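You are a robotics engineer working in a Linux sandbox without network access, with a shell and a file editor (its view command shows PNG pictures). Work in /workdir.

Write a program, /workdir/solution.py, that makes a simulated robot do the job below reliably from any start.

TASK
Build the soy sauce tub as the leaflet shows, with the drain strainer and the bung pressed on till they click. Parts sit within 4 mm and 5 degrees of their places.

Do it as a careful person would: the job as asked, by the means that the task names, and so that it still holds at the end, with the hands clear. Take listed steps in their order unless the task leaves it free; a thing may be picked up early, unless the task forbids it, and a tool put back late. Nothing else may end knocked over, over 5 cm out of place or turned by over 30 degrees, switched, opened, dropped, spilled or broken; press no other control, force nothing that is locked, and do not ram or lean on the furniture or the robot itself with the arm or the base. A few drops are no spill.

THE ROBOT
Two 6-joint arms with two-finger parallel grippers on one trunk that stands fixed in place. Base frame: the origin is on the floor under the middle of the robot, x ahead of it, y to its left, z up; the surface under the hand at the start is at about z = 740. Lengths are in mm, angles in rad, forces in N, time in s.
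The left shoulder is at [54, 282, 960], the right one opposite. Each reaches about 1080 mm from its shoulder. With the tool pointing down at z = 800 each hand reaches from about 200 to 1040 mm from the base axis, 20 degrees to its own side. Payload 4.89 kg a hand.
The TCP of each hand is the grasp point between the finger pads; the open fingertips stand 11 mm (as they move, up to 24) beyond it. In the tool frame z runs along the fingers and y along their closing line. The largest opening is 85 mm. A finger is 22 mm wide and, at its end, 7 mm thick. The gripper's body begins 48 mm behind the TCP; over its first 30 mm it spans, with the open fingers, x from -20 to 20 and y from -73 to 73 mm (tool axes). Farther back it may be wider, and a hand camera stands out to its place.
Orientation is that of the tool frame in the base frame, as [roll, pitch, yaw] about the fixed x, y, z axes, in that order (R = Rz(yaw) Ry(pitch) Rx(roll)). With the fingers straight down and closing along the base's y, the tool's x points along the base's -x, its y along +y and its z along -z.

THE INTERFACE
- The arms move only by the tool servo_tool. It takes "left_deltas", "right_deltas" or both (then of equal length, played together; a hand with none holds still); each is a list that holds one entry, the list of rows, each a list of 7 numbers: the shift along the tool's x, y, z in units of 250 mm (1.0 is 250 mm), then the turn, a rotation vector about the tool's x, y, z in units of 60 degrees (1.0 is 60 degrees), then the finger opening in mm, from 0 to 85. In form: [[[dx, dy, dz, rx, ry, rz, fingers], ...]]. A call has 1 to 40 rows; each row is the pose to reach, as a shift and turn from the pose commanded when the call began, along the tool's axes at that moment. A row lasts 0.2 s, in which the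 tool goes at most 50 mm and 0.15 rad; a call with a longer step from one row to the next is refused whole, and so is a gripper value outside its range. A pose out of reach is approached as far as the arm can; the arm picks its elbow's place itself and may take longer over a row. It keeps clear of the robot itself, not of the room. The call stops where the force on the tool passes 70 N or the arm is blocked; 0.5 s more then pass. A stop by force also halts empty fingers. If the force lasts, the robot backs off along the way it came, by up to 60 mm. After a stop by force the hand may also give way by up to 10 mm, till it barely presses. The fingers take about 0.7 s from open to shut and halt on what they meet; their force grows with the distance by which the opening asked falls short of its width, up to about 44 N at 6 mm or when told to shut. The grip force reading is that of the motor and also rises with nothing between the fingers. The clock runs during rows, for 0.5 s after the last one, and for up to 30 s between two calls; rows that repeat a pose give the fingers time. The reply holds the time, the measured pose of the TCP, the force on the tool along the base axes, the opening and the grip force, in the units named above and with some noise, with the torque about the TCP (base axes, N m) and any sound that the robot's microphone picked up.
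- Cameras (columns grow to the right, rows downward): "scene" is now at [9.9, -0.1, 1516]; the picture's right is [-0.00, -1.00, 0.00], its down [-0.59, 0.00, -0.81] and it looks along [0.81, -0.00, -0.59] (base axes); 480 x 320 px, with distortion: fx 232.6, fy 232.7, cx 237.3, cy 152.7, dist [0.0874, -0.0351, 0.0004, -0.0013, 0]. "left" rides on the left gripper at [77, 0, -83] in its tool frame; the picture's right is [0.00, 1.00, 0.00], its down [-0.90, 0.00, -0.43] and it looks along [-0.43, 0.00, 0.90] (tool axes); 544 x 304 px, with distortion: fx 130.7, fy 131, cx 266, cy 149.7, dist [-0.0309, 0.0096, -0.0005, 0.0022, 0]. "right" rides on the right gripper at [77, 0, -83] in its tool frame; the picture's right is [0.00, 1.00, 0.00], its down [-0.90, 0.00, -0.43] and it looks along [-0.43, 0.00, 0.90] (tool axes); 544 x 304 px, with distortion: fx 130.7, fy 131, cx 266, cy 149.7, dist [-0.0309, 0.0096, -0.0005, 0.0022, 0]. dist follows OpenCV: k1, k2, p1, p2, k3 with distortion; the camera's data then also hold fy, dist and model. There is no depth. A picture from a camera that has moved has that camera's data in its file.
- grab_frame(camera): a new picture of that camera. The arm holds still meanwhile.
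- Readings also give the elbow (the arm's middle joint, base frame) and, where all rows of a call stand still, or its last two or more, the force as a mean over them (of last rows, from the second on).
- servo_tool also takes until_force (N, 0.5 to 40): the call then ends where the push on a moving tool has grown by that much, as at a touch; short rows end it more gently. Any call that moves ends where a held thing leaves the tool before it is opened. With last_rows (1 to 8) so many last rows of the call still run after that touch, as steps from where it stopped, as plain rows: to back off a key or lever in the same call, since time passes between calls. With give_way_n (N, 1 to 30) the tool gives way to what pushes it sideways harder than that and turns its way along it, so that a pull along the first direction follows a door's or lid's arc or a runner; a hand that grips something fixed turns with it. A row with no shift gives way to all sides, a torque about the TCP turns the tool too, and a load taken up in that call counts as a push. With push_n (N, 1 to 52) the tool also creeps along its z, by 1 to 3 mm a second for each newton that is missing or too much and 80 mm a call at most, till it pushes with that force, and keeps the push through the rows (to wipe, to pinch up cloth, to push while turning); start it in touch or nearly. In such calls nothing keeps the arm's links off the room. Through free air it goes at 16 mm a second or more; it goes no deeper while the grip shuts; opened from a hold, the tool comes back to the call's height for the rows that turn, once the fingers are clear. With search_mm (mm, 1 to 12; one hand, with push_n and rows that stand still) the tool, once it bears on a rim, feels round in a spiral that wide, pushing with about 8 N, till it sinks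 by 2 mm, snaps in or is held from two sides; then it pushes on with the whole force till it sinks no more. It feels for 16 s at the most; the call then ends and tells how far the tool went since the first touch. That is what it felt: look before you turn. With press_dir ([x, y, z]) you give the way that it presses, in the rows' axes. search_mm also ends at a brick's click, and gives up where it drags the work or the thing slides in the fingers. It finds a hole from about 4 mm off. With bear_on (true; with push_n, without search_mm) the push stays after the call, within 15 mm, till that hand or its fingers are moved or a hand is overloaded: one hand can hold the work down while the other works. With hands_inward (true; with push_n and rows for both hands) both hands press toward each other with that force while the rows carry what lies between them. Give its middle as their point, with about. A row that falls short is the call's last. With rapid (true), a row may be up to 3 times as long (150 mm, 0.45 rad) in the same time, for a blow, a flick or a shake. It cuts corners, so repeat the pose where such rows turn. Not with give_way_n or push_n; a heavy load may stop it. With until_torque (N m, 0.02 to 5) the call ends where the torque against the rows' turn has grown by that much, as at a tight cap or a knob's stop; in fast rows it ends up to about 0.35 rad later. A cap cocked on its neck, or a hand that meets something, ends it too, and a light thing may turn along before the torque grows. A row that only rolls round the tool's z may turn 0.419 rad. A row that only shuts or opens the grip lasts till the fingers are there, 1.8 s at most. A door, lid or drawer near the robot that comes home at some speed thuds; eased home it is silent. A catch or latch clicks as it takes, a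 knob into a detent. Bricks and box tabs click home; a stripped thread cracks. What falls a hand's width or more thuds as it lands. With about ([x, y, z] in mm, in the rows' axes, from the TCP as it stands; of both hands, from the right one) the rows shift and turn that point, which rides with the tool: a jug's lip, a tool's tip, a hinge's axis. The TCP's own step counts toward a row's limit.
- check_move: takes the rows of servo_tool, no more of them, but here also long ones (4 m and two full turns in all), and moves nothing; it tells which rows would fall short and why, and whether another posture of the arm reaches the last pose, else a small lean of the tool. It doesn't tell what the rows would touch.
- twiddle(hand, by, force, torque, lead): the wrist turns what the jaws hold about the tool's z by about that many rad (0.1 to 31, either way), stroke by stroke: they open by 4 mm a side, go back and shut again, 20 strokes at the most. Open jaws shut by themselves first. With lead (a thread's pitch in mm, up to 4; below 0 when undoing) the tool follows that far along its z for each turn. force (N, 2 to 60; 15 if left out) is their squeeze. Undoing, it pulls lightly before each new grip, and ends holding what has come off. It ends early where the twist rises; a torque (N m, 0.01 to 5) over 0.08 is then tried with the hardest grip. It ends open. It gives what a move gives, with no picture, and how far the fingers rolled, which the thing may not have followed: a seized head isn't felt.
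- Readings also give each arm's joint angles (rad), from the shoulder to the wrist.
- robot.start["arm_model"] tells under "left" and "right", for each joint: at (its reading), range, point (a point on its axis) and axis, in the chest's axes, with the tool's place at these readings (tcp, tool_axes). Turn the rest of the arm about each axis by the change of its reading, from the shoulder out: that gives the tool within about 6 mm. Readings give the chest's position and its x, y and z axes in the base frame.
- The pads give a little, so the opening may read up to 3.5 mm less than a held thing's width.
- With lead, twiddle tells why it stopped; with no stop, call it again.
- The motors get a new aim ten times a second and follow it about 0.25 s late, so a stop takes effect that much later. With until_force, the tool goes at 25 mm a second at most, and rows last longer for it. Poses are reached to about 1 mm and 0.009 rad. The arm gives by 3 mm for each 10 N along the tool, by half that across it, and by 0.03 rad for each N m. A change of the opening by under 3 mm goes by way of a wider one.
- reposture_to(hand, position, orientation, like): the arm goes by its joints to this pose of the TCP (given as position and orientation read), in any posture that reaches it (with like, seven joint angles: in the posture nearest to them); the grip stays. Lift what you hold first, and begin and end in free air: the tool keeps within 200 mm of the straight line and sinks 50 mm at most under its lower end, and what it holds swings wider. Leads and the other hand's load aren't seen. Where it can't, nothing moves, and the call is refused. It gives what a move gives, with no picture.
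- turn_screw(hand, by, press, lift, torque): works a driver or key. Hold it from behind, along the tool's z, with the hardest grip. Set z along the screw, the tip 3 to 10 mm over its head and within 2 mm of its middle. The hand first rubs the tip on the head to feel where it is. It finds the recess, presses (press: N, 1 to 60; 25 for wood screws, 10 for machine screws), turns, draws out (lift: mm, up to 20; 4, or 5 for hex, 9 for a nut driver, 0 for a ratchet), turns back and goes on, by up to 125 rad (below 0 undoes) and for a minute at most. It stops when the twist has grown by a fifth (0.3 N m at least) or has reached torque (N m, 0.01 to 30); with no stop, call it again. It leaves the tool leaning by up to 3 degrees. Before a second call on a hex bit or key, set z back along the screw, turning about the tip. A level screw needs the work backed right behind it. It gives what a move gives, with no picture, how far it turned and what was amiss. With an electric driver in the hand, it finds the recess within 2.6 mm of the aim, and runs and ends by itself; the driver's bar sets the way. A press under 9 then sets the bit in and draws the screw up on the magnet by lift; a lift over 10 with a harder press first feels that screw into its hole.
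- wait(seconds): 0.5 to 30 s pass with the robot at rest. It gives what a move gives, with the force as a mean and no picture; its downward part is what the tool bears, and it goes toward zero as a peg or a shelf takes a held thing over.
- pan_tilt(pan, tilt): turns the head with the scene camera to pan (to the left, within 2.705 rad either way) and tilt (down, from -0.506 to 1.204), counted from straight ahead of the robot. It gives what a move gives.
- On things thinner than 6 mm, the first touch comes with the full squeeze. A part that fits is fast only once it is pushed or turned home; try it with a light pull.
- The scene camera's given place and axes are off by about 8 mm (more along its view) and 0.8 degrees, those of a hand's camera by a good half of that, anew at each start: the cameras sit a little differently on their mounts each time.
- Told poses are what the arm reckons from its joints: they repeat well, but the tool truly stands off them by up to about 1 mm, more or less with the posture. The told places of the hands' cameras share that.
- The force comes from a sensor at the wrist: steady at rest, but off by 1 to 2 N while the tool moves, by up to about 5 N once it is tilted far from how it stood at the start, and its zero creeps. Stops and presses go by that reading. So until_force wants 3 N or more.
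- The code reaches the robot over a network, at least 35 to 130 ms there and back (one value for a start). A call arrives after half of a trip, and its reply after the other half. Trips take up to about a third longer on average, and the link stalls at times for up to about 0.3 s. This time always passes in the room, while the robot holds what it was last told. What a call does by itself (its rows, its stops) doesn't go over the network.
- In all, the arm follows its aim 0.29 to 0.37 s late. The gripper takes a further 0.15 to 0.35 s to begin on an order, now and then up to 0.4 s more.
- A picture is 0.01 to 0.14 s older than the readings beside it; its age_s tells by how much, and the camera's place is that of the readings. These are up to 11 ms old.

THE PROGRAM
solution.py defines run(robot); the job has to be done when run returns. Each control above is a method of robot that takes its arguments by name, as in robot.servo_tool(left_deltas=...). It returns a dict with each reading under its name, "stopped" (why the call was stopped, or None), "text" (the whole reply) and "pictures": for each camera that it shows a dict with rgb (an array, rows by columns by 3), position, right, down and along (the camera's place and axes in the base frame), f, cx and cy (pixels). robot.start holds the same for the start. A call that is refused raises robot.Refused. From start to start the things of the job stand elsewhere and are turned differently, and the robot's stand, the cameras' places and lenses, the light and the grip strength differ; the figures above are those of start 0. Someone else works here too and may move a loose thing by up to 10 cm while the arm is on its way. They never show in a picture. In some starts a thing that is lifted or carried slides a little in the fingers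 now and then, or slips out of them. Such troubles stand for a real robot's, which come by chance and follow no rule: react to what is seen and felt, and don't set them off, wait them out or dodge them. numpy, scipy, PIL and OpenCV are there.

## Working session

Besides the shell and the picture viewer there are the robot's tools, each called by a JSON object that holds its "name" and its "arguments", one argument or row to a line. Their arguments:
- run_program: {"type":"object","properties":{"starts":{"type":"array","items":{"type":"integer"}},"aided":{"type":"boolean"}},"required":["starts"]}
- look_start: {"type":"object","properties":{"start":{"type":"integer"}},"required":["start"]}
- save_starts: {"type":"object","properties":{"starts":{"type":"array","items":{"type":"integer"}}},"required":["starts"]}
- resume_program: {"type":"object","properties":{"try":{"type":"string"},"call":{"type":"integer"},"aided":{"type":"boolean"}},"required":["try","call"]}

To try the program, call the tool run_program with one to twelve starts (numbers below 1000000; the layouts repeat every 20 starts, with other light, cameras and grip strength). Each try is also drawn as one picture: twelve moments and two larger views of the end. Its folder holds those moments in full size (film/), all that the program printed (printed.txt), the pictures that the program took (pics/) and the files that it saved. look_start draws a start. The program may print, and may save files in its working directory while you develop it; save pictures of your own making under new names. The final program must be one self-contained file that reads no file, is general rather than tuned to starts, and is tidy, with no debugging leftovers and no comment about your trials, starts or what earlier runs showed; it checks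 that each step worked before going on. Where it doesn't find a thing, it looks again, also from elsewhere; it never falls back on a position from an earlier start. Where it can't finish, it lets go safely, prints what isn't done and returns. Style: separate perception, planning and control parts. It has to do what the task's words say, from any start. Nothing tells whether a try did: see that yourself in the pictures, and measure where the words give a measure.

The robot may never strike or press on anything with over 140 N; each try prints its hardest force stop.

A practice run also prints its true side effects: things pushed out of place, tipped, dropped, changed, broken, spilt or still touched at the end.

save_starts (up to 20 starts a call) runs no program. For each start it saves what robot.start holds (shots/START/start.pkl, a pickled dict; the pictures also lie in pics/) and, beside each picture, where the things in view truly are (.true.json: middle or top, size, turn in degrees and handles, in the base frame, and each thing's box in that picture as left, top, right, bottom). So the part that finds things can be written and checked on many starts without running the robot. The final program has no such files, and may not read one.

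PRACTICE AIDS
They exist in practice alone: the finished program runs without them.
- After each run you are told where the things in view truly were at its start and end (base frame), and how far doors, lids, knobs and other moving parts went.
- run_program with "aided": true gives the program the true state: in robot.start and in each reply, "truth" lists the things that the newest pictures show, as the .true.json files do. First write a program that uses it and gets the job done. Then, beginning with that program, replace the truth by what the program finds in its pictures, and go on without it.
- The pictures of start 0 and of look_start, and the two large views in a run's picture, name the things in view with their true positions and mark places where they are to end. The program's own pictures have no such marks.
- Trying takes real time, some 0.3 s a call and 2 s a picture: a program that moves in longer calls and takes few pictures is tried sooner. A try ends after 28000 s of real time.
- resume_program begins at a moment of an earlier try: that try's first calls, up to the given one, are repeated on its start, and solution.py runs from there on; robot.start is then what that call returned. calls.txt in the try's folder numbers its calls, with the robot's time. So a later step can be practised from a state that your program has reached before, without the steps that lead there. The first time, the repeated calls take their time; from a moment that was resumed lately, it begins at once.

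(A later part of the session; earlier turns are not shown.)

```bash
cd /workdir && ls && wc -l src/*.py
```

```text
__pycache__
base.py
build.sh
cal2.py
dev.py
e1.py
e2.py
e3.py
e4.py
fake.py
fit0.py
geo.py
kin.py
m1.py
m2.py
m3.py
meas.py
model0.py
mont.py
pics
runs
shots
sim.py
solution.py
src
start0
t1.py
t10.py
t2.py
t3.py
t4.py
t5.py
t6.py
t7.py
t8.py
t9.py
v
x
  206 src/a_head.py
  133 src/b_kit.py
  378 src/c_see.py
  256 src/d_plan.py
   73 src/e_arm.py
  235 src/f_job.py
   22 src/y_dbg.py
    4 src/z_run.py
 1307 total
```

```bash
cd /workdir && cat src/a_head.py src/b_kit.py
```

```text
"""Builds the soy sauce tub of the leaflet with two arms.

The file has five parts: geometry, the shapes of the kit, perception, planning and control, and the job
itself. Lengths are in mm, forces in N and angles in degrees; poses are 4 x 4 matrices.
"""
import functools
import itertools
import re

import cv2
import numpy as np
from scipy import fft, ndimage
from scipy.spatial.transform import Rotation


# ======================================================================================================
# Geometry
# ======================================================================================================

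def shift(x=0.0, y=0.0, z=0.0):
    pose = np.eye(4)
    pose[:3, 3] = x, y, z
    return pose


def turn(x=0.0, y=0.0, z=0.0):
    """The turn with this rotation vector."""
    pose = np.eye(4)
    pose[:3, :3] = Rotation.from_rotvec([x, y, z], degrees=True).as_matrix()
    return pose


def nudge(six):
    return shift(*six[:3]) @ turn(*six[3:])


def inverse(pose):
    result = np.eye(4)
    result[:3, :3] = pose[:3, :3].T
    result[:3, 3] = -pose[:3, :3].T @ pose[:3, 3]
    return result


def apply(pose, points):
    return np.asarray(points, float) @ pose[:3, :3].T + pose[:3, 3]


def rotation_vector(pose):
    return Rotation.from_matrix(pose[:3, :3]).as_rotvec(degrees=True)


def difference(first, second):
    """The six numbers that nudge the first pose onto the second."""
    step = inverse(first) @ second
    return np.r_[step[:3, 3], rotation_vector(step)]


def blend(first, second, share):
    return first @ nudge(share * difference(first, second))


def heading(pose):
    return np.degrees(np.arctan2(pose[1, 0], pose[0, 0]))


def tilt(pose):
    return np.degrees(np.arccos(np.clip(pose[2, 2], -1, 1)))


def wrapped(angle, period=360.0):
    return (angle + period / 2) % period - period / 2


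def upright(x, y, z, yaw=0.0):
    return shift(x, y, z) @ turn(z=yaw)


def raised(pose, height):
    return shift(z=height) @ pose


def unit(vectors):
    return vectors / np.maximum(np.linalg.norm(vectors, axis=-1, keepdims=True), 1e-9)


def circle(radius, corners=32):
    angles = np.arange(corners) * 2 * np.pi / corners
    return radius * np.c_[np.cos(angles), np.sin(angles)]


def rectangle(x0, x1, y0, y1):
    return np.array([(x0, y0), (x1, y0), (x1, y1), (x0, y1)], float)


def at_height(polygon, z):
    return np.c_[polygon, np.full(len(polygon), float(z))]


class Block:
    """A convex solid between two counter-clockwise polygons with as many corners each."""

    def __init__(self, polygon, z0, z1, top=None, pose=np.eye(4)):
        self.low = apply(pose, at_height(polygon, z0))
        self.high = apply(pose, at_height(polygon if top is None else top, z1))
        self.sides = unit(np.cross(np.roll(self.low, -1, 0) - self.low, self.high - self.low))
        self.up = pose[:3, 2]
        self.normals = np.vstack([self.sides, -self.up, self.up])
        self.offsets = np.sum(self.normals * np.vstack([self.low, self.low[0], self.high[0]]), 1)

    def edges(self):
        """Each edge as its two ends and the normals of the two faces that meet in it."""
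        for i, side in enumerate(self.sides):
            j = (i + 1) % len(self.sides)
            yield self.low[i], self.low[j], side, -self.up
            yield self.high[i], self.high[j], side, self.up
            yield self.low[j], self.high[j], side, self.sides[j]

    def depth(self, points):
        """How far the points lie inside; negative outside."""
        return np.min(self.offsets - points @ self.normals.T, axis=-1)

    def skin(self, spacing):
        """Points over the whole surface, about that far apart."""
        def patch(a, b, c, d):
            u = np.linspace(0, 1, 2 + int(max(np.linalg.norm(b - a), np.linalg.norm(d - c)) / spacing))
            v = np.linspace(0, 1, 2 + int(max(np.linalg.norm(c - a), np.linalg.norm(d - b)) / spacing))
            near, far = a + np.outer(u, b - a), c + np.outer(u, d - c)
            return (near + v[:, None, None] * (far - near)).reshape(-1, 3)

        low, high, count = self.low, self.high, len(self.low)
        patches = [patch(low[i - 1], low[i], high[i - 1], high[i]) for i in range(count)]
        patches += [patch(cap[i], cap[i + 1], cap[-1 - i], cap[-2 - i])
                    for cap in (low, high) for i in range((count - 1) // 2)]
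        points = np.vstack(patches)
        return points[np.unique(np.round(points / spacing * 1.5), axis=0, return_index=True)[1]]

    def hides(self, points, eye):
        """Which of the points this solid hides from the eye."""
        room = self.offsets - 0.15 - points @ self.normals.T
        rate = (eye - points) @ self.normals.T
        cross = room / np.where(np.abs(rate) < 1e-9, 1e-9, rate)
        enter = np.where(rate <= -1e-9, cross, 0).max(1)
        leave = np.where(rate > -1e-9, cross, 1).min(1)
        return np.maximum(enter, 0) < np.minimum(leave, 1)


def box(x0, x1, y0, y1, z0, z1):
    return Block(rectangle(x0, x1, y0, y1), z0, z1)


def cylinder(radius, z0, z1, top_radius=None, pose=np.eye(4)):
    return Block(circle(radius), z0, z1, circle(top_radius or radius), pose)


def ring(inner, outer, z0, z1, pose=np.eye(4), pieces=32):
    inside, outside = circle(inner, pieces), circle(outer, pieces)
    return [Block(np.array([inside[i - 1], outside[i - 1], outside[i], inside[i]]), z0, z1, pose=pose)
            for i in range(pieces)]


class Shape:
    """A rigid thing as points along its edges: those of its blocks, and outlines that lie on its faces.

    An outline is (polygon, pose, contrast), counter-clockwise in the x-y plane of its pose and seen from
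    +z. Its contrast is 1 where it is darker inside, -1 where it is brighter inside and 0 where unknown.
    """

    def __init__(self, blocks=(), outlines=(), hidden=(), spacing=2.0):
        self.blocks, self.shown = list(blocks) + list(hidden), len(blocks)
        rows = []

        def add(start, end, first, second, smooth, contrast):
            length = np.linalg.norm(end - start)
            count = max(1, int(round(length / spacing)))
            margin = 1.2 / length if length > 6 and count > 1 else 0.5 / count
            for share in np.linspace(margin, 1 - margin, count):
                rows.append(np.r_[start + share * (end - start), (end - start) / length, first, second,
                                  smooth, contrast])

        for block in blocks:
            for start, end, first, second in block.edges():
                add(start, end, first, second, first @ second > 0.95, 0)
        for polygon, pose, contrast in outlines:
            corners = apply(pose, at_height(polygon, 0))
            for start, end in zip(corners, np.roll(corners, -1, 0)):
                add(start, end, pose[:3, 2], pose[:3, 2], False, contrast)
        rows = np.array(rows)
        points, first, second = rows[:, :3], rows[:, 6:9], rows[:, 9:12]
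        joined = np.zeros(len(rows), bool)
        for block in self.blocks:
            joined |= block.depth(points + 0.3 * first - 0.1 * second) > 0.02
            joined |= block.depth(points + 0.3 * second - 0.1 * first) > 0.02
        rows = rows[~joined]
        self.points, self.tangents, self.first, self.second = np.split(rows[:, :12], 4, axis=1)
        self.smooth, self.contrast = rows[:, 12] > 0, rows[:, 13]
        self.radius = np.linalg.norm(self.points, axis=1).max()
        self.bounds = box(*np.c_[self.points.min(0) - 0.5, self.points.max(0) + 0.5].ravel())

    def visible(self, eye):
        """Which edge points show from this place in the shape's own frame."""
        sight = unit(eye - self.points)
        first, second = np.sum(sight * self.first, 1), np.sum(sight * self.second, 1)
        seen = np.where(self.smooth, first * second < 0, np.maximum(first, second) > 0.05)
        for block in self.blocks:
            seen[seen] = ~block.hides(self.points[seen], eye)
        return seen


# ======================================================================================================
# The kit and the hand
# ======================================================================================================

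TABLE, TRAY = 740.0, 750.0
BOARD_TOP, DRUM_TOP, STAVE_STEP, STAVE_TOP = 14.0, 72.0, 82.0, 110.0
SLOT_RADIUS, DISH_PLACE, DRUM_RADIUS, SPIGOT_HEIGHT = 64.0, -120.5, 83.0, 44.0


def slot_pose(angle):
    """Where a stave stands in the tub; angle 0 is opposite the spigot."""
    return turn(z=angle) @ shift(SLOT_RADIUS, 0, DRUM_TOP)


MORTISES = [(rectangle(-5.5, 5.5, -10.5, 10.5), slot_pose(angle), 1) for angle in range(0, 360, 30)]
SPIGOT_HOLE = (rectangle(-7, 7, -7, 7), shift(-DRUM_RADIUS, 0, SPIGOT_HEIGHT) @ turn(y=-90), 1)
TUB = Shape([box(-160, 88, -88, 88, 0, BOARD_TOP), cylinder(DRUM_RADIUS, BOARD_TOP, DRUM_TOP),
             cylinder(8, DRUM_TOP, 81)] + ring(22.7, 25.8, BOARD_TOP, 17.3, shift(DISH_PLACE), 16),
            MORTISES + [SPIGOT_HOLE], spacing=3)
MORTISE_RING = Shape(outlines=MORTISES, spacing=2.5)


class Grip:
    """A way to hold a part: the fingers close across `width` round `middle`, along one of the `headings`
    in the part's x-y plane, and their tips go no lower than `low`."""

    def __init__(self, width, low, middle=(0, 0), headings=range(0, 360, 15), room=14, max_lean=50):
        self.width, self.low, self.middle, self.headings = width, low, middle, headings
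        self.opening, self.release, self.max_lean = width + room, width + 7, max_lean

    def tools(self):
        """The tool's possible poses in the part's frame."""
        tools = []
        for lean in range(-self.max_lean, self.max_lean + 1, 5):
            rise = 11 * abs(np.sin(np.radians(lean)))
            back = finger_length(self.width) - (9 - rise) / np.cos(np.radians(lean))
            tools += [upright(*self.middle, self.low + 9, angle - 90) @ turn(y=180 + lean) @ shift(z=-back)
                      for angle in self.headings]
        return np.array(tools)


class Kind:
    """A sort of part. Its origin is on the face that it rests on when built in.

    symmetry is the least turn about z that leaves it the same, 0 for a round part; height is that of its
    origin above the tray, as it is laid out.
    """

    def __init__(self, name, shape, colour, symmetry, height, grips):
        self.name, self.shape, self.colour, self.symmetry, self.grips = name, shape, colour, symmetry, grips
        self.laid_out = shift(z=height)
        self.skin = np.vstack([block.skin(5) for block in shape.blocks])
        self.core = np.vstack([0.5 * (corners + corners.mean(0)) for block in shape.blocks[:shape.shown]
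                               for corners in [np.vstack([block.low, block.high])]])


def stave_section(radius):
    """A stave's cross-section where its outer face has this radius in the tub."""
    angles = np.linspace(-1, 1, 5) * (np.radians(15) - 0.4 / radius)
    return np.vstack([(-5.7, -15.2), radius * np.c_[np.cos(angles), np.sin(angles)] - (SLOT_RADIUS, 0), (-5.7, 15.2)])


def hoop_grips(radius, low):
    return [Grip(3, low, radius * point, (angle, angle + 180), 10, 20)
            for angle, point in zip(range(0, 360, 15), circle(1, 24))]


# Colours as the mean and the spread of log(red / green), log(blue / green) and log(green), less the drum's.
PALE_WOOD = (-0.03, -0.08, 0.1), (0.1, 0.18, 0.55)
DARK_WOOD = (-0.02, 0.14, -0.35), (0.13, 0.17, 0.42)
STEEL = (-0.31, 0.35, 0.25), (0.1, 0.12, 0.35)
CHINA = (-0.34, 0.39, 0.8), (0.08, 0.09, 0.3)
COPPER = (0.22, -0.4, -0.1), (0.22, 0.35, 0.55)

STAVE = Kind("stave", Shape([Block(stave_section(74), 0, STAVE_STEP), Block(stave_section(69.5), STAVE_STEP, 105.5),
                             Block(stave_section(69.5), 105.5, STAVE_TOP, stave_section(67)),
                             box(-5, 5, -10, 10, -14, 0)]),
             PALE_WOOD, 360, 14, [Grip(11, STAVE_STEP + 3, headings=(0, 180), room=13)])
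STRAINER = Kind("drain strainer", Shape([cylinder(18, 0, 22), cylinder(18, 22, 26.5, 15.7)]),
                STEEL, 0, 0, [Grip(36, 4)])
DISH = Kind("drip dish", Shape([cylinder(19, 0, 14, 24)], [(circle(21.5), shift(z=14), 0)]),
            CHINA, 0, 0, [Grip(48, 6)])
SPIGOT = Kind("spigot", Shape([box(-48, 0, -11, 11, -10, 10), box(0, 30, -6.5, 6.5, -6.5, 6.5)],
                              [(circle(5.5, 16), shift(-20, 0, 10), 1)]),
              DARK_WOOD, 360, 18.2, [Grip(22, -7, (-28, 0), (90, 270))])
KEY = Kind("spigot key", Shape([box(-5, 5, -16, 16, 0, 18)], hidden=[cylinder(5, -16, 0)]),
           DARK_WOOD, 180, 18, [Grip(10, 3, headings=(0, 180)), Grip(32, 3, headings=(90, 270))])
BROAD_HOOP = Kind("broad hoop", Shape(ring(75, 78, 0, 26), spacing=4), COPPER, 0, 0, hoop_grips(76.5, 16))
NARROW_HOOP = Kind("narrow hoop", Shape(ring(70.5, 73.5, 0, 16), spacing=4), COPPER, 0, 0, hoop_grips(72, 9))
LID = Kind("lid", Shape([cylinder(55, -7, 0), cylinder(70, 0, 8), box(36, 48, -45, 45, 8, 24),
                         box(-48, -36, -45, 45, 8, 24)], [(circle(8, 16), shift(z=8), 0)], spacing=3),
           PALE_WOOD, 180, 7, [Grip(12, 10, (x, 0), (0, 180)) for x in (-42, 42)])
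BUNG = Kind("bung", Shape([cylinder(8, -14, 0), cylinder(14, 0, 13.5), cylinder(14, 13.5, 16.5, 11)]),
            DARK_WOOD, 0, 14, [Grip(28, 3)])


class Thing:
    """One part, and where it was last seen."""

    def __init__(self, kind, pose):
        self.kind, self.pose, self.built_in = kind, pose, False


CAMERA = np.array([77.0, 0.0, -83.0, 1.0])


def finger_length(gap):
    """How far the fingertips stand beyond the TCP at this opening."""
    return np.interp(gap, [0, 10, 20, 30, 40, 50, 60, 70, 85], [24, 24, 23.5, 22.6, 21.4, 19.9, 17.9, 15.5, 11])


def gripper_blocks(gap, spare=0.0):
    """The gripper in the tool's frame, with its fingers oversize by `spare`."""
    half, tip = gap / 2, finger_length(gap)
    blocks = [box(-21, 21, -64 - gap / 8, 64 + gap / 8, -140, -46)]
    for pose in (turn(), turn(z=180)):
        pad = rectangle(-11 - spare, 11 + spare, half - spare / 3, half + 8 + 2 * spare)
        blocks.append(Block(pad, -48, tip + spare, pose=pose))
        blocks.append(Block(rectangle(-21, 21, max(half - 25, 0), half + 45), -48, tip - 36,
                            rectangle(-15, 15, half + 1, half + 22), pose))
    return blocks


@functools.cache
def hand_skin(gap):
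    """Points on the gripper, its camera and the wrist, in the tool's frame."""
    body, *fingers = gripper_blocks(gap)
    bulk = [body, box(38, 105, -18, 18, -115, -73), Block(circle(42, 12), -250, -74)]
    return np.vstack([block.skin(3.5) for block in fingers[::2]] + [block.skin(7) for block in fingers[1::2]]
                     + [block.skin(11) for block in bulk])
```

```bash
cd /workdir && cat src/c_see.py
```

```text
# ======================================================================================================
# Perception
# ======================================================================================================

def log_colour(rgb):
    red, green, blue = np.moveaxis(np.log(rgb + 0.02), -1, 0)
    return np.stack([red - green, blue - green, green], -1)


class Camera:
    """What is learnt about a hand's camera: how far it sits off its told place, and how it shows the drum."""

    def __init__(self):
        self.mount_error, self.drum_colour = np.zeros(6), np.array([0.35, -0.42, -0.9])


class View:
    """One picture of a hand's camera, with where the camera and the tool were."""

    def __init__(self, picture, tool, gap, camera):
        self.rgb = np.asarray(picture["rgb"], np.float32) / 255
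        self.light = self.rgb ** 2.2
        self.told = shift(*picture["position"])
        axes = np.array([picture["right"], picture["down"], picture["along"]], float).T
        self.told[:3, :3] = Rotation.from_matrix(axes).as_matrix()
        self.focal = np.array([picture["f"], picture.get("fy", picture["f"])])
        self.middle = np.array([picture["cx"], picture["cy"]]) - 0.5
        self.distortion = np.asarray(picture.get("dist", np.zeros(5)), float)
        self.tool, self.gripper = tool, gripper_blocks(gap, 1.5)
        self.camera = camera

    @property
    def pose(self):
        return self.told @ nudge(self.camera.mount_error)

    def pixels(self, points):
        """Where points given in the camera's frame fall in the picture."""
        depth = np.maximum(points[..., 2], 1e-3)
        x, y = np.clip(points[..., 0] / depth, -3, 3), np.clip(points[..., 1] / depth, -3, 3)
        k1, k2, p1, p2, k3 = self.distortion
        r2 = x * x + y * y
        radial = 1 + r2 * (k1 + r2 * (k2 + r2 * k3))
        bent = np.stack([x * radial + 2 * p1 * x * y + p2 * (r2 + 2 * x * x),
                         y * radial + p1 * (r2 + 2 * y * y) + 2 * p2 * x * y], -1)
        return bent * self.focal + self.middle

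    def project(self, points):
        return self.pixels(apply(inverse(self.pose), points))

    def shows(self, points, border=4):
        """Which points of the base frame are in the picture and not behind the gripper."""
        pixels = self.project(points)
        seen = np.all((pixels > border) & (pixels < np.array(self.rgb.shape[1::-1]) - 1 - border), -1)
        to_tool = inverse(self.tool)
        local, eye = apply(to_tool, points), apply(to_tool, self.pose[:3, 3])
        for block in self.gripper:
            seen[seen] = ~block.hides(local[seen], eye)
        return seen

    def colour(self, points):
        pixels = self.project(np.asarray(points, float)).astype(np.float32).reshape(1, -1, 2)
        return cv2.remap(self.rgb, pixels, None, cv2.INTER_LINEAR)[0]

    def likeness(self, rgb, colour):
        """From 0 to 1: how well these samples of the picture go with the colour."""
        off = (log_colour(rgb) - np.float32(self.camera.drum_colour + colour[0])) / np.float32(colour[1])
        return 1 / (1 + (np.sum(off ** 2, -1) / 2.5) ** 2)


def unscreened(points, eye, screens, seen):
    """Takes from the points marked as seen those that lie behind one of the screens: (shape, pose)."""
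    for shape, pose in screens:
        back = inverse(pose)
        local, local_eye = apply(back, points), apply(back, eye)
        behind = seen & shape.bounds.hides(local, local_eye)
        if behind.any():
            seen[behind] = ~np.any([block.hides(local[behind], local_eye) for block in shape.blocks], 0)
    return seen


class Edges:
    """The edges of one picture that lie near those of a shape, searched across them."""

    STEP = 0.25

    def __init__(self, view, shape, pose, reach, screens=()):
        """pose is the shape's pose in the base frame, reach the search distance in pixels; screens are
        (shape, pose) of other things that may stand in the way."""
        camera = view.pose
        world = apply(pose, shape.points)
        seen = shape.visible(apply(inverse(pose), camera[:3, 3]))
        seen[seen] = view.shows(world[seen])
        seen = unscreened(world, camera[:3, 3], screens, seen)
        self.view, self.index, self.points = view, np.flatnonzero(seen), shape.points[seen]
        self.found, self.across = np.zeros((0, 2)), np.zeros((0, 2))
        self.weight, self.strength = np.zeros(0), np.zeros(0)
        if seen.any():
            self._search(shape, inverse(camera) @ pose, reach)

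    def _search(self, shape, in_camera, reach):
        view = self.view
        pixels = view.pixels(apply(in_camera, self.points))
        along = view.pixels(apply(in_camera, self.points + shape.tangents[self.index])) - pixels
        scale = np.linalg.norm(along, axis=1)
        along = unit(along)
        self.across = np.c_[-along[:, 1], along[:, 0]]
        offsets = np.arange(-reach - 1, reach + 1.01, self.STEP)
        profile = 0
        for side in (-0.7, 0, 0.7):
            grid = (pixels + side * along)[:, None] + offsets[None, :, None] * self.across[:, None]
            profile = profile + cv2.remap(view.light, grid.astype(np.float32), None, cv2.INTER_CUBIC) / 3
        slope, offsets = profile[:, 6:] - profile[:, :-6], offsets[3:-3]
        slope = slope / (np.maximum(profile.mean(1, keepdims=True), 0) + 0.004) ** 0.55
        strength = np.linalg.norm(slope, axis=2)
        strength[shape.contrast[self.index, None] * slope.sum(2) < 0] = 0
        inner = strength[:, 1:-1]
        peaks = (inner >= strength[:, :-2]) & (inner > strength[:, 2:])
        merit = np.sqrt(inner) * peaks * np.exp(-0.5 * (offsets[1:-1] / (0.8 * reach)) ** 2)
        rows, best = np.arange(len(pixels)), merit.argmax(1) + 1
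        before, peak, after = (strength[rows, best + k] for k in (-1, 0, 1))
        fine = np.clip(0.5 * (before - after) / np.minimum(before - 2 * peak + after, -1e-9), -1, 1)
        self.found = pixels + (offsets[best] + self.STEP * fine)[:, None] * self.across
        self.strength = peak * (merit.max(1) > 0)
        self.weight = np.clip((self.strength - 0.03) / 0.15, 0, 1) * np.minimum(1, 2 * scale)

    def misses(self, in_camera):
        """How far, in pixels, the shape's edges lie from those found, with the shape at this pose."""
        return np.sum((self.view.pixels(apply(in_camera, self.points)) - self.found) * self.across, 1)


def solve(residuals, start, spread, weights, softness):
    """Robust Gauss-Newton on pixel misses, with a Gaussian prior of that spread round zero."""
    values = np.array(start, float)
    for _ in range(4):
        misses = residuals(values)
        slopes = np.array([(residuals(values + 0.01 * step) - misses) / 0.01 for step in np.eye(len(values))])
        trust = weights / (1 + (misses / softness) ** 2) ** 2 / 0.6 ** 2
        normal = (slopes * trust) @ slopes.T + np.diag(spread ** -2.0)
        values -= np.linalg.solve(normal, (slopes * trust) @ misses + values / spread ** 2)
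    return values


class Fit:
    """The result of laying a shape onto pictures; support is the share of its edges that they bear out."""

    def __init__(self, pose, support):
        self.pose, self.support = pose, support


def fit_shape(shape, views, pose, spread, reaches=(3, 2, 1.5), screens=(), about=None):
    """Refines the shape's pose. spread is how far it may be off in the six directions of its own frame, or
    of the frame `about`; reaches are the search distances in pixels, one for each round."""
    about, spread = pose if about is None else about, np.asarray(spread, float)
    free, within = spread > 0, inverse(about) @ pose
    to_camera = [inverse(view.pose) for view in views]

    def placed(values):
        six = np.zeros(6)
        six[free] = values
        return about @ nudge(six) @ within

    def residuals(values):
        now = placed(values)
        return np.concatenate([edge.misses(frame @ now) for edge, frame in zip(edges, to_camera)])

    values = np.zeros(free.sum())
    for reach in reaches:
        edges = [Edges(view, shape, placed(values), reach, screens) for view in views]
        if sum(len(edge.weight) for edge in edges) < 12:
            return Fit(pose, 0.0)
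        weights = np.concatenate([edge.weight for edge in edges])
        values = solve(residuals, values, spread[free], weights, 0.6 * reach)
    strong = np.concatenate([edge.strength for edge in edges]) > 0.05
    return Fit(placed(values), np.mean(strong & (np.abs(residuals(values)) < 0.7)))


def chart(views, corner, size, cell, z, colour):
    """The views laid on the level plane at height z; what truly lies at that height adds up over the views.

    Gives the edges, as complex numbers with twice the edge's direction as their angle, and the likeness to
    the colour.
    """
    coarse = np.array(size) // 4
    x, y = (corner[k] + cell * (4 * np.arange(coarse[k]) + 1.5) for k in (0, 1))
    grid = np.stack([*np.meshgrid(x, y, indexing="ij"), np.full(coarse, z)], -1)
    edges, weights = np.zeros(size, np.complex64), np.full(size, 0.02, np.float32)
    likeness = weights * np.float32(np.log(0.1))
    for view in views:
        sight = view.pose[:3, 3] - grid
        distance = np.linalg.norm(sight, axis=-1)
        detail = view.focal[0] * sight[..., 2] / distance ** 2
        seen = view.shows(grid.reshape(-1, 3)).reshape(coarse) & (sight[..., 2] > 40)
        weight = cv2.erode((seen * np.minimum(detail, 0.4) ** 2).astype(np.float32), None)
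        pixels, weight, detail = (cv2.resize(layer.astype(np.float32), size[::-1])
                                  for layer in (view.project(grid), weight, detail))
        flat = cv2.GaussianBlur(cv2.remap(view.rgb, pixels, None, cv2.INTER_LINEAR), None, 0.7)
        slope = (cv2.Sobel(flat, -1, 0, 1) + 1j * cv2.Sobel(flat, -1, 1, 0)) / 8
        faint = 0.035 * np.clip(detail * cell, 0.3, 1.5)
        edges += weight * np.sum(slope ** 2, -1) / (np.sum(np.abs(slope) ** 2, -1) + faint ** 2)
        likeness += weight * np.log(0.1 + view.likeness(flat, colour))
        weights += weight
    return ndimage.gaussian_filter(edges / weights, 0.8), np.exp(likeness / weights) - 0.1


def propose(shape, colour, rest, symmetry, views, area, count):
    """Likely poses of a shape that lies as `rest` says, turned about z and shifted within the area
    (x0, x1, y0, y1), as (score, pose), best first. Only its level edges that show from above count."""
    points = apply(rest, shape.points)
    tangents, outward = (vectors @ rest[:3, :3].T for vectors in (shape.tangents, shape.first + shape.second))
    level = shape.visible(apply(inverse(rest), [0, 0, 1e5])) & (np.abs(tangents[:, 2]) < 0.4)
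    heights = points[level, 2]
    points, tangents, outward = (rows[level, 0] + 1j * rows[level, 1] for rows in (points, tangents, outward))
    outward = (np.abs(outward) > 0.3) * np.exp(1j * np.angle(outward))
    radius = np.abs(points).max() + 5
    cell = float(np.clip(radius / 45, 1.5, 3.0))
    corner = np.array(area[::2]) - radius
    size = tuple(4 * fft.next_fast_len(int((area[k + 1] - area[k] + 2 * radius) / cell / 4) + 1) for k in (0, 2))

    def spectrum(places, values):
        cells, pattern = np.round(places / cell), np.zeros(size, np.complex64)
        np.add.at(pattern, (cells.real.astype(int), cells.imag.astype(int)), values)
        return np.conj(fft.fft2(pattern))

    layers = np.round((heights.max() - heights) / 9)
    layers = [layers == layer for layer in np.unique(layers) if np.mean(layers == layer) > 0.08]
    charts = [[fft.fft2(image) for image in chart(views, corner, size, cell, heights[layer].mean(), colour)]
              for layer in layers]
    best, best_yaw = np.full(size, -np.inf), np.zeros(size)
    for yaw in np.linspace(0, symmetry, 1 + int(np.radians(symmetry) * radius / (2.5 * cell)), endpoint=False):
        spin, total = np.exp(1j * np.radians(yaw)), 0
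        for layer, (edges, likeness) in zip(layers, charts):
            rim, out = points[layer] * spin, outward[layer] * spin
            total = total + edges * spectrum(rim, -(tangents[layer] * spin) ** 2)
            total = total + likeness * spectrum(np.r_[rim - 2 * out, rim + 4 * out], np.r_[abs(out), -0.6 * abs(out)])
        score = fft.ifft2(total).real / np.sum(layers)
        best_yaw[score > best] = yaw
        best = np.maximum(best, score)
    places = corner + cell * np.argwhere(best == ndimage.maximum_filter(best, 9))
    places = places[np.all((places >= area[::2]) & (places <= area[1::2]), 1)]
    cells = tuple(np.round((places - corner) / cell).astype(int).T)
    return [(best[cells][k], upright(*places[k], 0, best_yaw[cells][k]) @ rest)
            for k in np.argsort(-best[cells])[:count]]


def calibrate(views, tub):
    """Finds how a camera truly sits on its mount, from views of the bare tub bottom from several sides.

    Writes that and the drum's colour into the views' camera, and returns the fit of the tub.
    """
    camera = views[0].camera
    spread = np.array([5, 5, 8, 0.6, 0.6, 0.6, 12, 12, 0.6, 4])

    def placed(values):
        return tub @ upright(*values[6:])

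    def residuals(values):
        return np.concatenate([edge.misses(inverse(edge.view.told @ nudge(values[:6])) @ placed(values))
                               for edge in edges])

    apart = [fit_shape(TUB, [view], tub, (8, 8, 8, 0.7, 0.7, 2), (7, 4, 2.5)).pose for view in views]
    values, poses = np.r_[camera.mount_error, np.zeros(4)], apart
    for softness in (2.0, 0.8, 0.5):
        edges = [Edges(view, MORTISE_RING, pose, 2) for view, pose in zip(views, poses)]
        weights = np.concatenate([edge.weight for edge in edges])
        for factor in (3, 1):
            values = solve(residuals, values, spread, weights, factor * softness)
        camera.mount_error, poses = values[:6], [placed(values)] * len(views)
    spots = apply(placed(values), at_height(np.vstack([circle(25), circle(45)]), DRUM_TOP))
    camera.drum_colour = np.median(log_colour(np.vstack([view.colour(spots)[view.shows(spots)] for view in views])), 0)
    return Fit(placed(values), np.mean(np.abs(residuals(values)) < 0.7))


def nearest_views(views, point, count):
    showing = [view for view in views if view.shows(point[None])[0]]
    return sorted(showing, key=lambda view: np.linalg.norm(view.pose[:3, 3] - point))[:count]


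def colour_match(kind, pose, views, screens=()):
    """How well the pictures show the part's colour where its body would be."""
    points, matches = apply(pose, kind.core), []
    for view in views:
        seen = unscreened(points, view.pose[:3, 3], screens, view.shows(points))
        matches += list(view.likeness(view.colour(points), kind.colour)[seen])
    return np.mean(matches) if matches else 0.0


def clash(kind, pose, shape, other_pose):
    """Whether the part would share room with the other shape."""
    if np.linalg.norm(pose[:3, 3] - other_pose[:3, 3]) > kind.shape.radius + shape.radius:
        return False
    step = inverse(other_pose) @ pose
    for body, points in ((shape, apply(step, kind.core)), (kind.shape, apply(inverse(step), shape.points[::4]))):
        if np.mean(np.max([block.depth(points) for block in body.blocks], 0) > -2) > 0.2:
            return True
    return False


def examine(kind, pose, views, screens, spread=(3, 3, 0.3, 0, 0, 4), reaches=(3, 2, 1.5), about=None):
    """Fits the part to the pictures near that pose; its support also counts the colour."""
    fit = fit_shape(kind.shape, views, pose, spread, reaches, screens, about)
    fit.support *= min(1.0, colour_match(kind, fit.pose, views, screens) / 0.6)
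    return fit


def examine_held(kind, pose, view, screens):
    """Fits a part that should be at that pose in the fingers, but may have slid or swivelled between them."""
    pads = view.tool @ shift(z=14)
    best = examine(kind, pose, [view], screens, (1.5, 0.6, 1.2, 0.6, 1.2, 1.0), (3, 2, 1.5), pads)
    if best.support < 0.65:
        for sag, angle in itertools.product((0, 4, 8, 13), (0, -4, 4, -9, 9)):
            slid = raised(pads @ turn(y=angle) @ inverse(pads) @ pose, -sag)
            fit = examine(kind, slid, [view], screens, (2.5, 0.6, 2.5, 1.0, 3, 1.0), (3, 2, 1.5), pads)
            if fit.support > best.support + 0.06:
                best = fit
    return best


class Bench:
    """What is known of the tub and the parts on the table."""

    AREA = (560, 990, -620, 560)
    SURE = 0.5

    def __init__(self):
        self.tub, self.things = None, []

    def solids(self, without=None):
        return [(TUB, self.tub)] + [(thing.kind.shape, thing.pose) for thing in self.things if thing is not without]

    def room(self, without=None):
        return Room(self.solids(without))

    def loose(self, kind):
        return [thing for thing in self.things if thing.kind is kind and not thing.built_in]

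    def set_tub(self, pose):
        for thing in self.things:
            if thing.built_in:
                thing.pose = pose @ inverse(self.tub) @ thing.pose
        self.tub = pose

    def find_tub(self, views):
        """The best fit of the tub bottom anywhere on the table."""
        proposals = propose(TUB, PALE_WOOD, shift(z=TABLE), 360, views, self.AREA, 3)
        fits = [fit_shape(TUB, nearest_views(views, pose[:3, 3], 1), pose, (8, 8, 8, 0.7, 0.7, 3), (6, 3, 1.5))
                for _, pose in proposals]
        best = max(fits, key=lambda fit: fit.support)
        return Fit(upright(*best.pose[:2, 3], TABLE, heading(best.pose)), best.support)

    def check_tub(self, view, held=()):
        """Refines the tub's pose from one picture; tells whether the tub is still about where it was."""
        fit = fit_shape(TUB, [view], self.tub, (0.8, 0.8, 0, 0, 0, 0.4), (2.5, 1.5), self.solids()[1:] + list(held))
        note("tub", fit.support, difference(self.tub, fit.pose)[[0, 1, 5]])
        if fit.support >= self.SURE:
            self.set_tub(fit.pose)
        return fit.support >= self.SURE

    def find(self, kind, count, views, rests, area=AREA):
        """Adds up to so many parts of a kind that the pictures show, lying in one of the rests; gives them."""
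        solids, fits = self.solids(), []
        for rest in rests:
            for _, pose in propose(kind.shape, kind.colour, rest, kind.symmetry, views, area, 4 * count + 2):
                near = nearest_views(views, apply(pose, kind.core.mean(0)), 6)
                if colour_match(kind, pose, near) > 0.3 and not any(clash(kind, pose, *solid) for solid in solids):
                    fits.append((examine(kind, pose, near[:3], solids), near[:3]))
        found = []
        for fit, near in sorted(fits, key=lambda pair: -pair[0].support):
            if len(found) < count and fit.support > 0.4:
                solids = self.solids()
                if not any(clash(kind, fit.pose, *solid) for solid in solids):
                    fit = examine(kind, fit.pose, near, solids)
                    note("found", kind.name, fit.support, fit.pose[:3, 3], heading(fit.pose))
                    if fit.support >= self.SURE:
                        found.append(Thing(kind, fit.pose))
                        self.things.append(found[-1])
        return found
```

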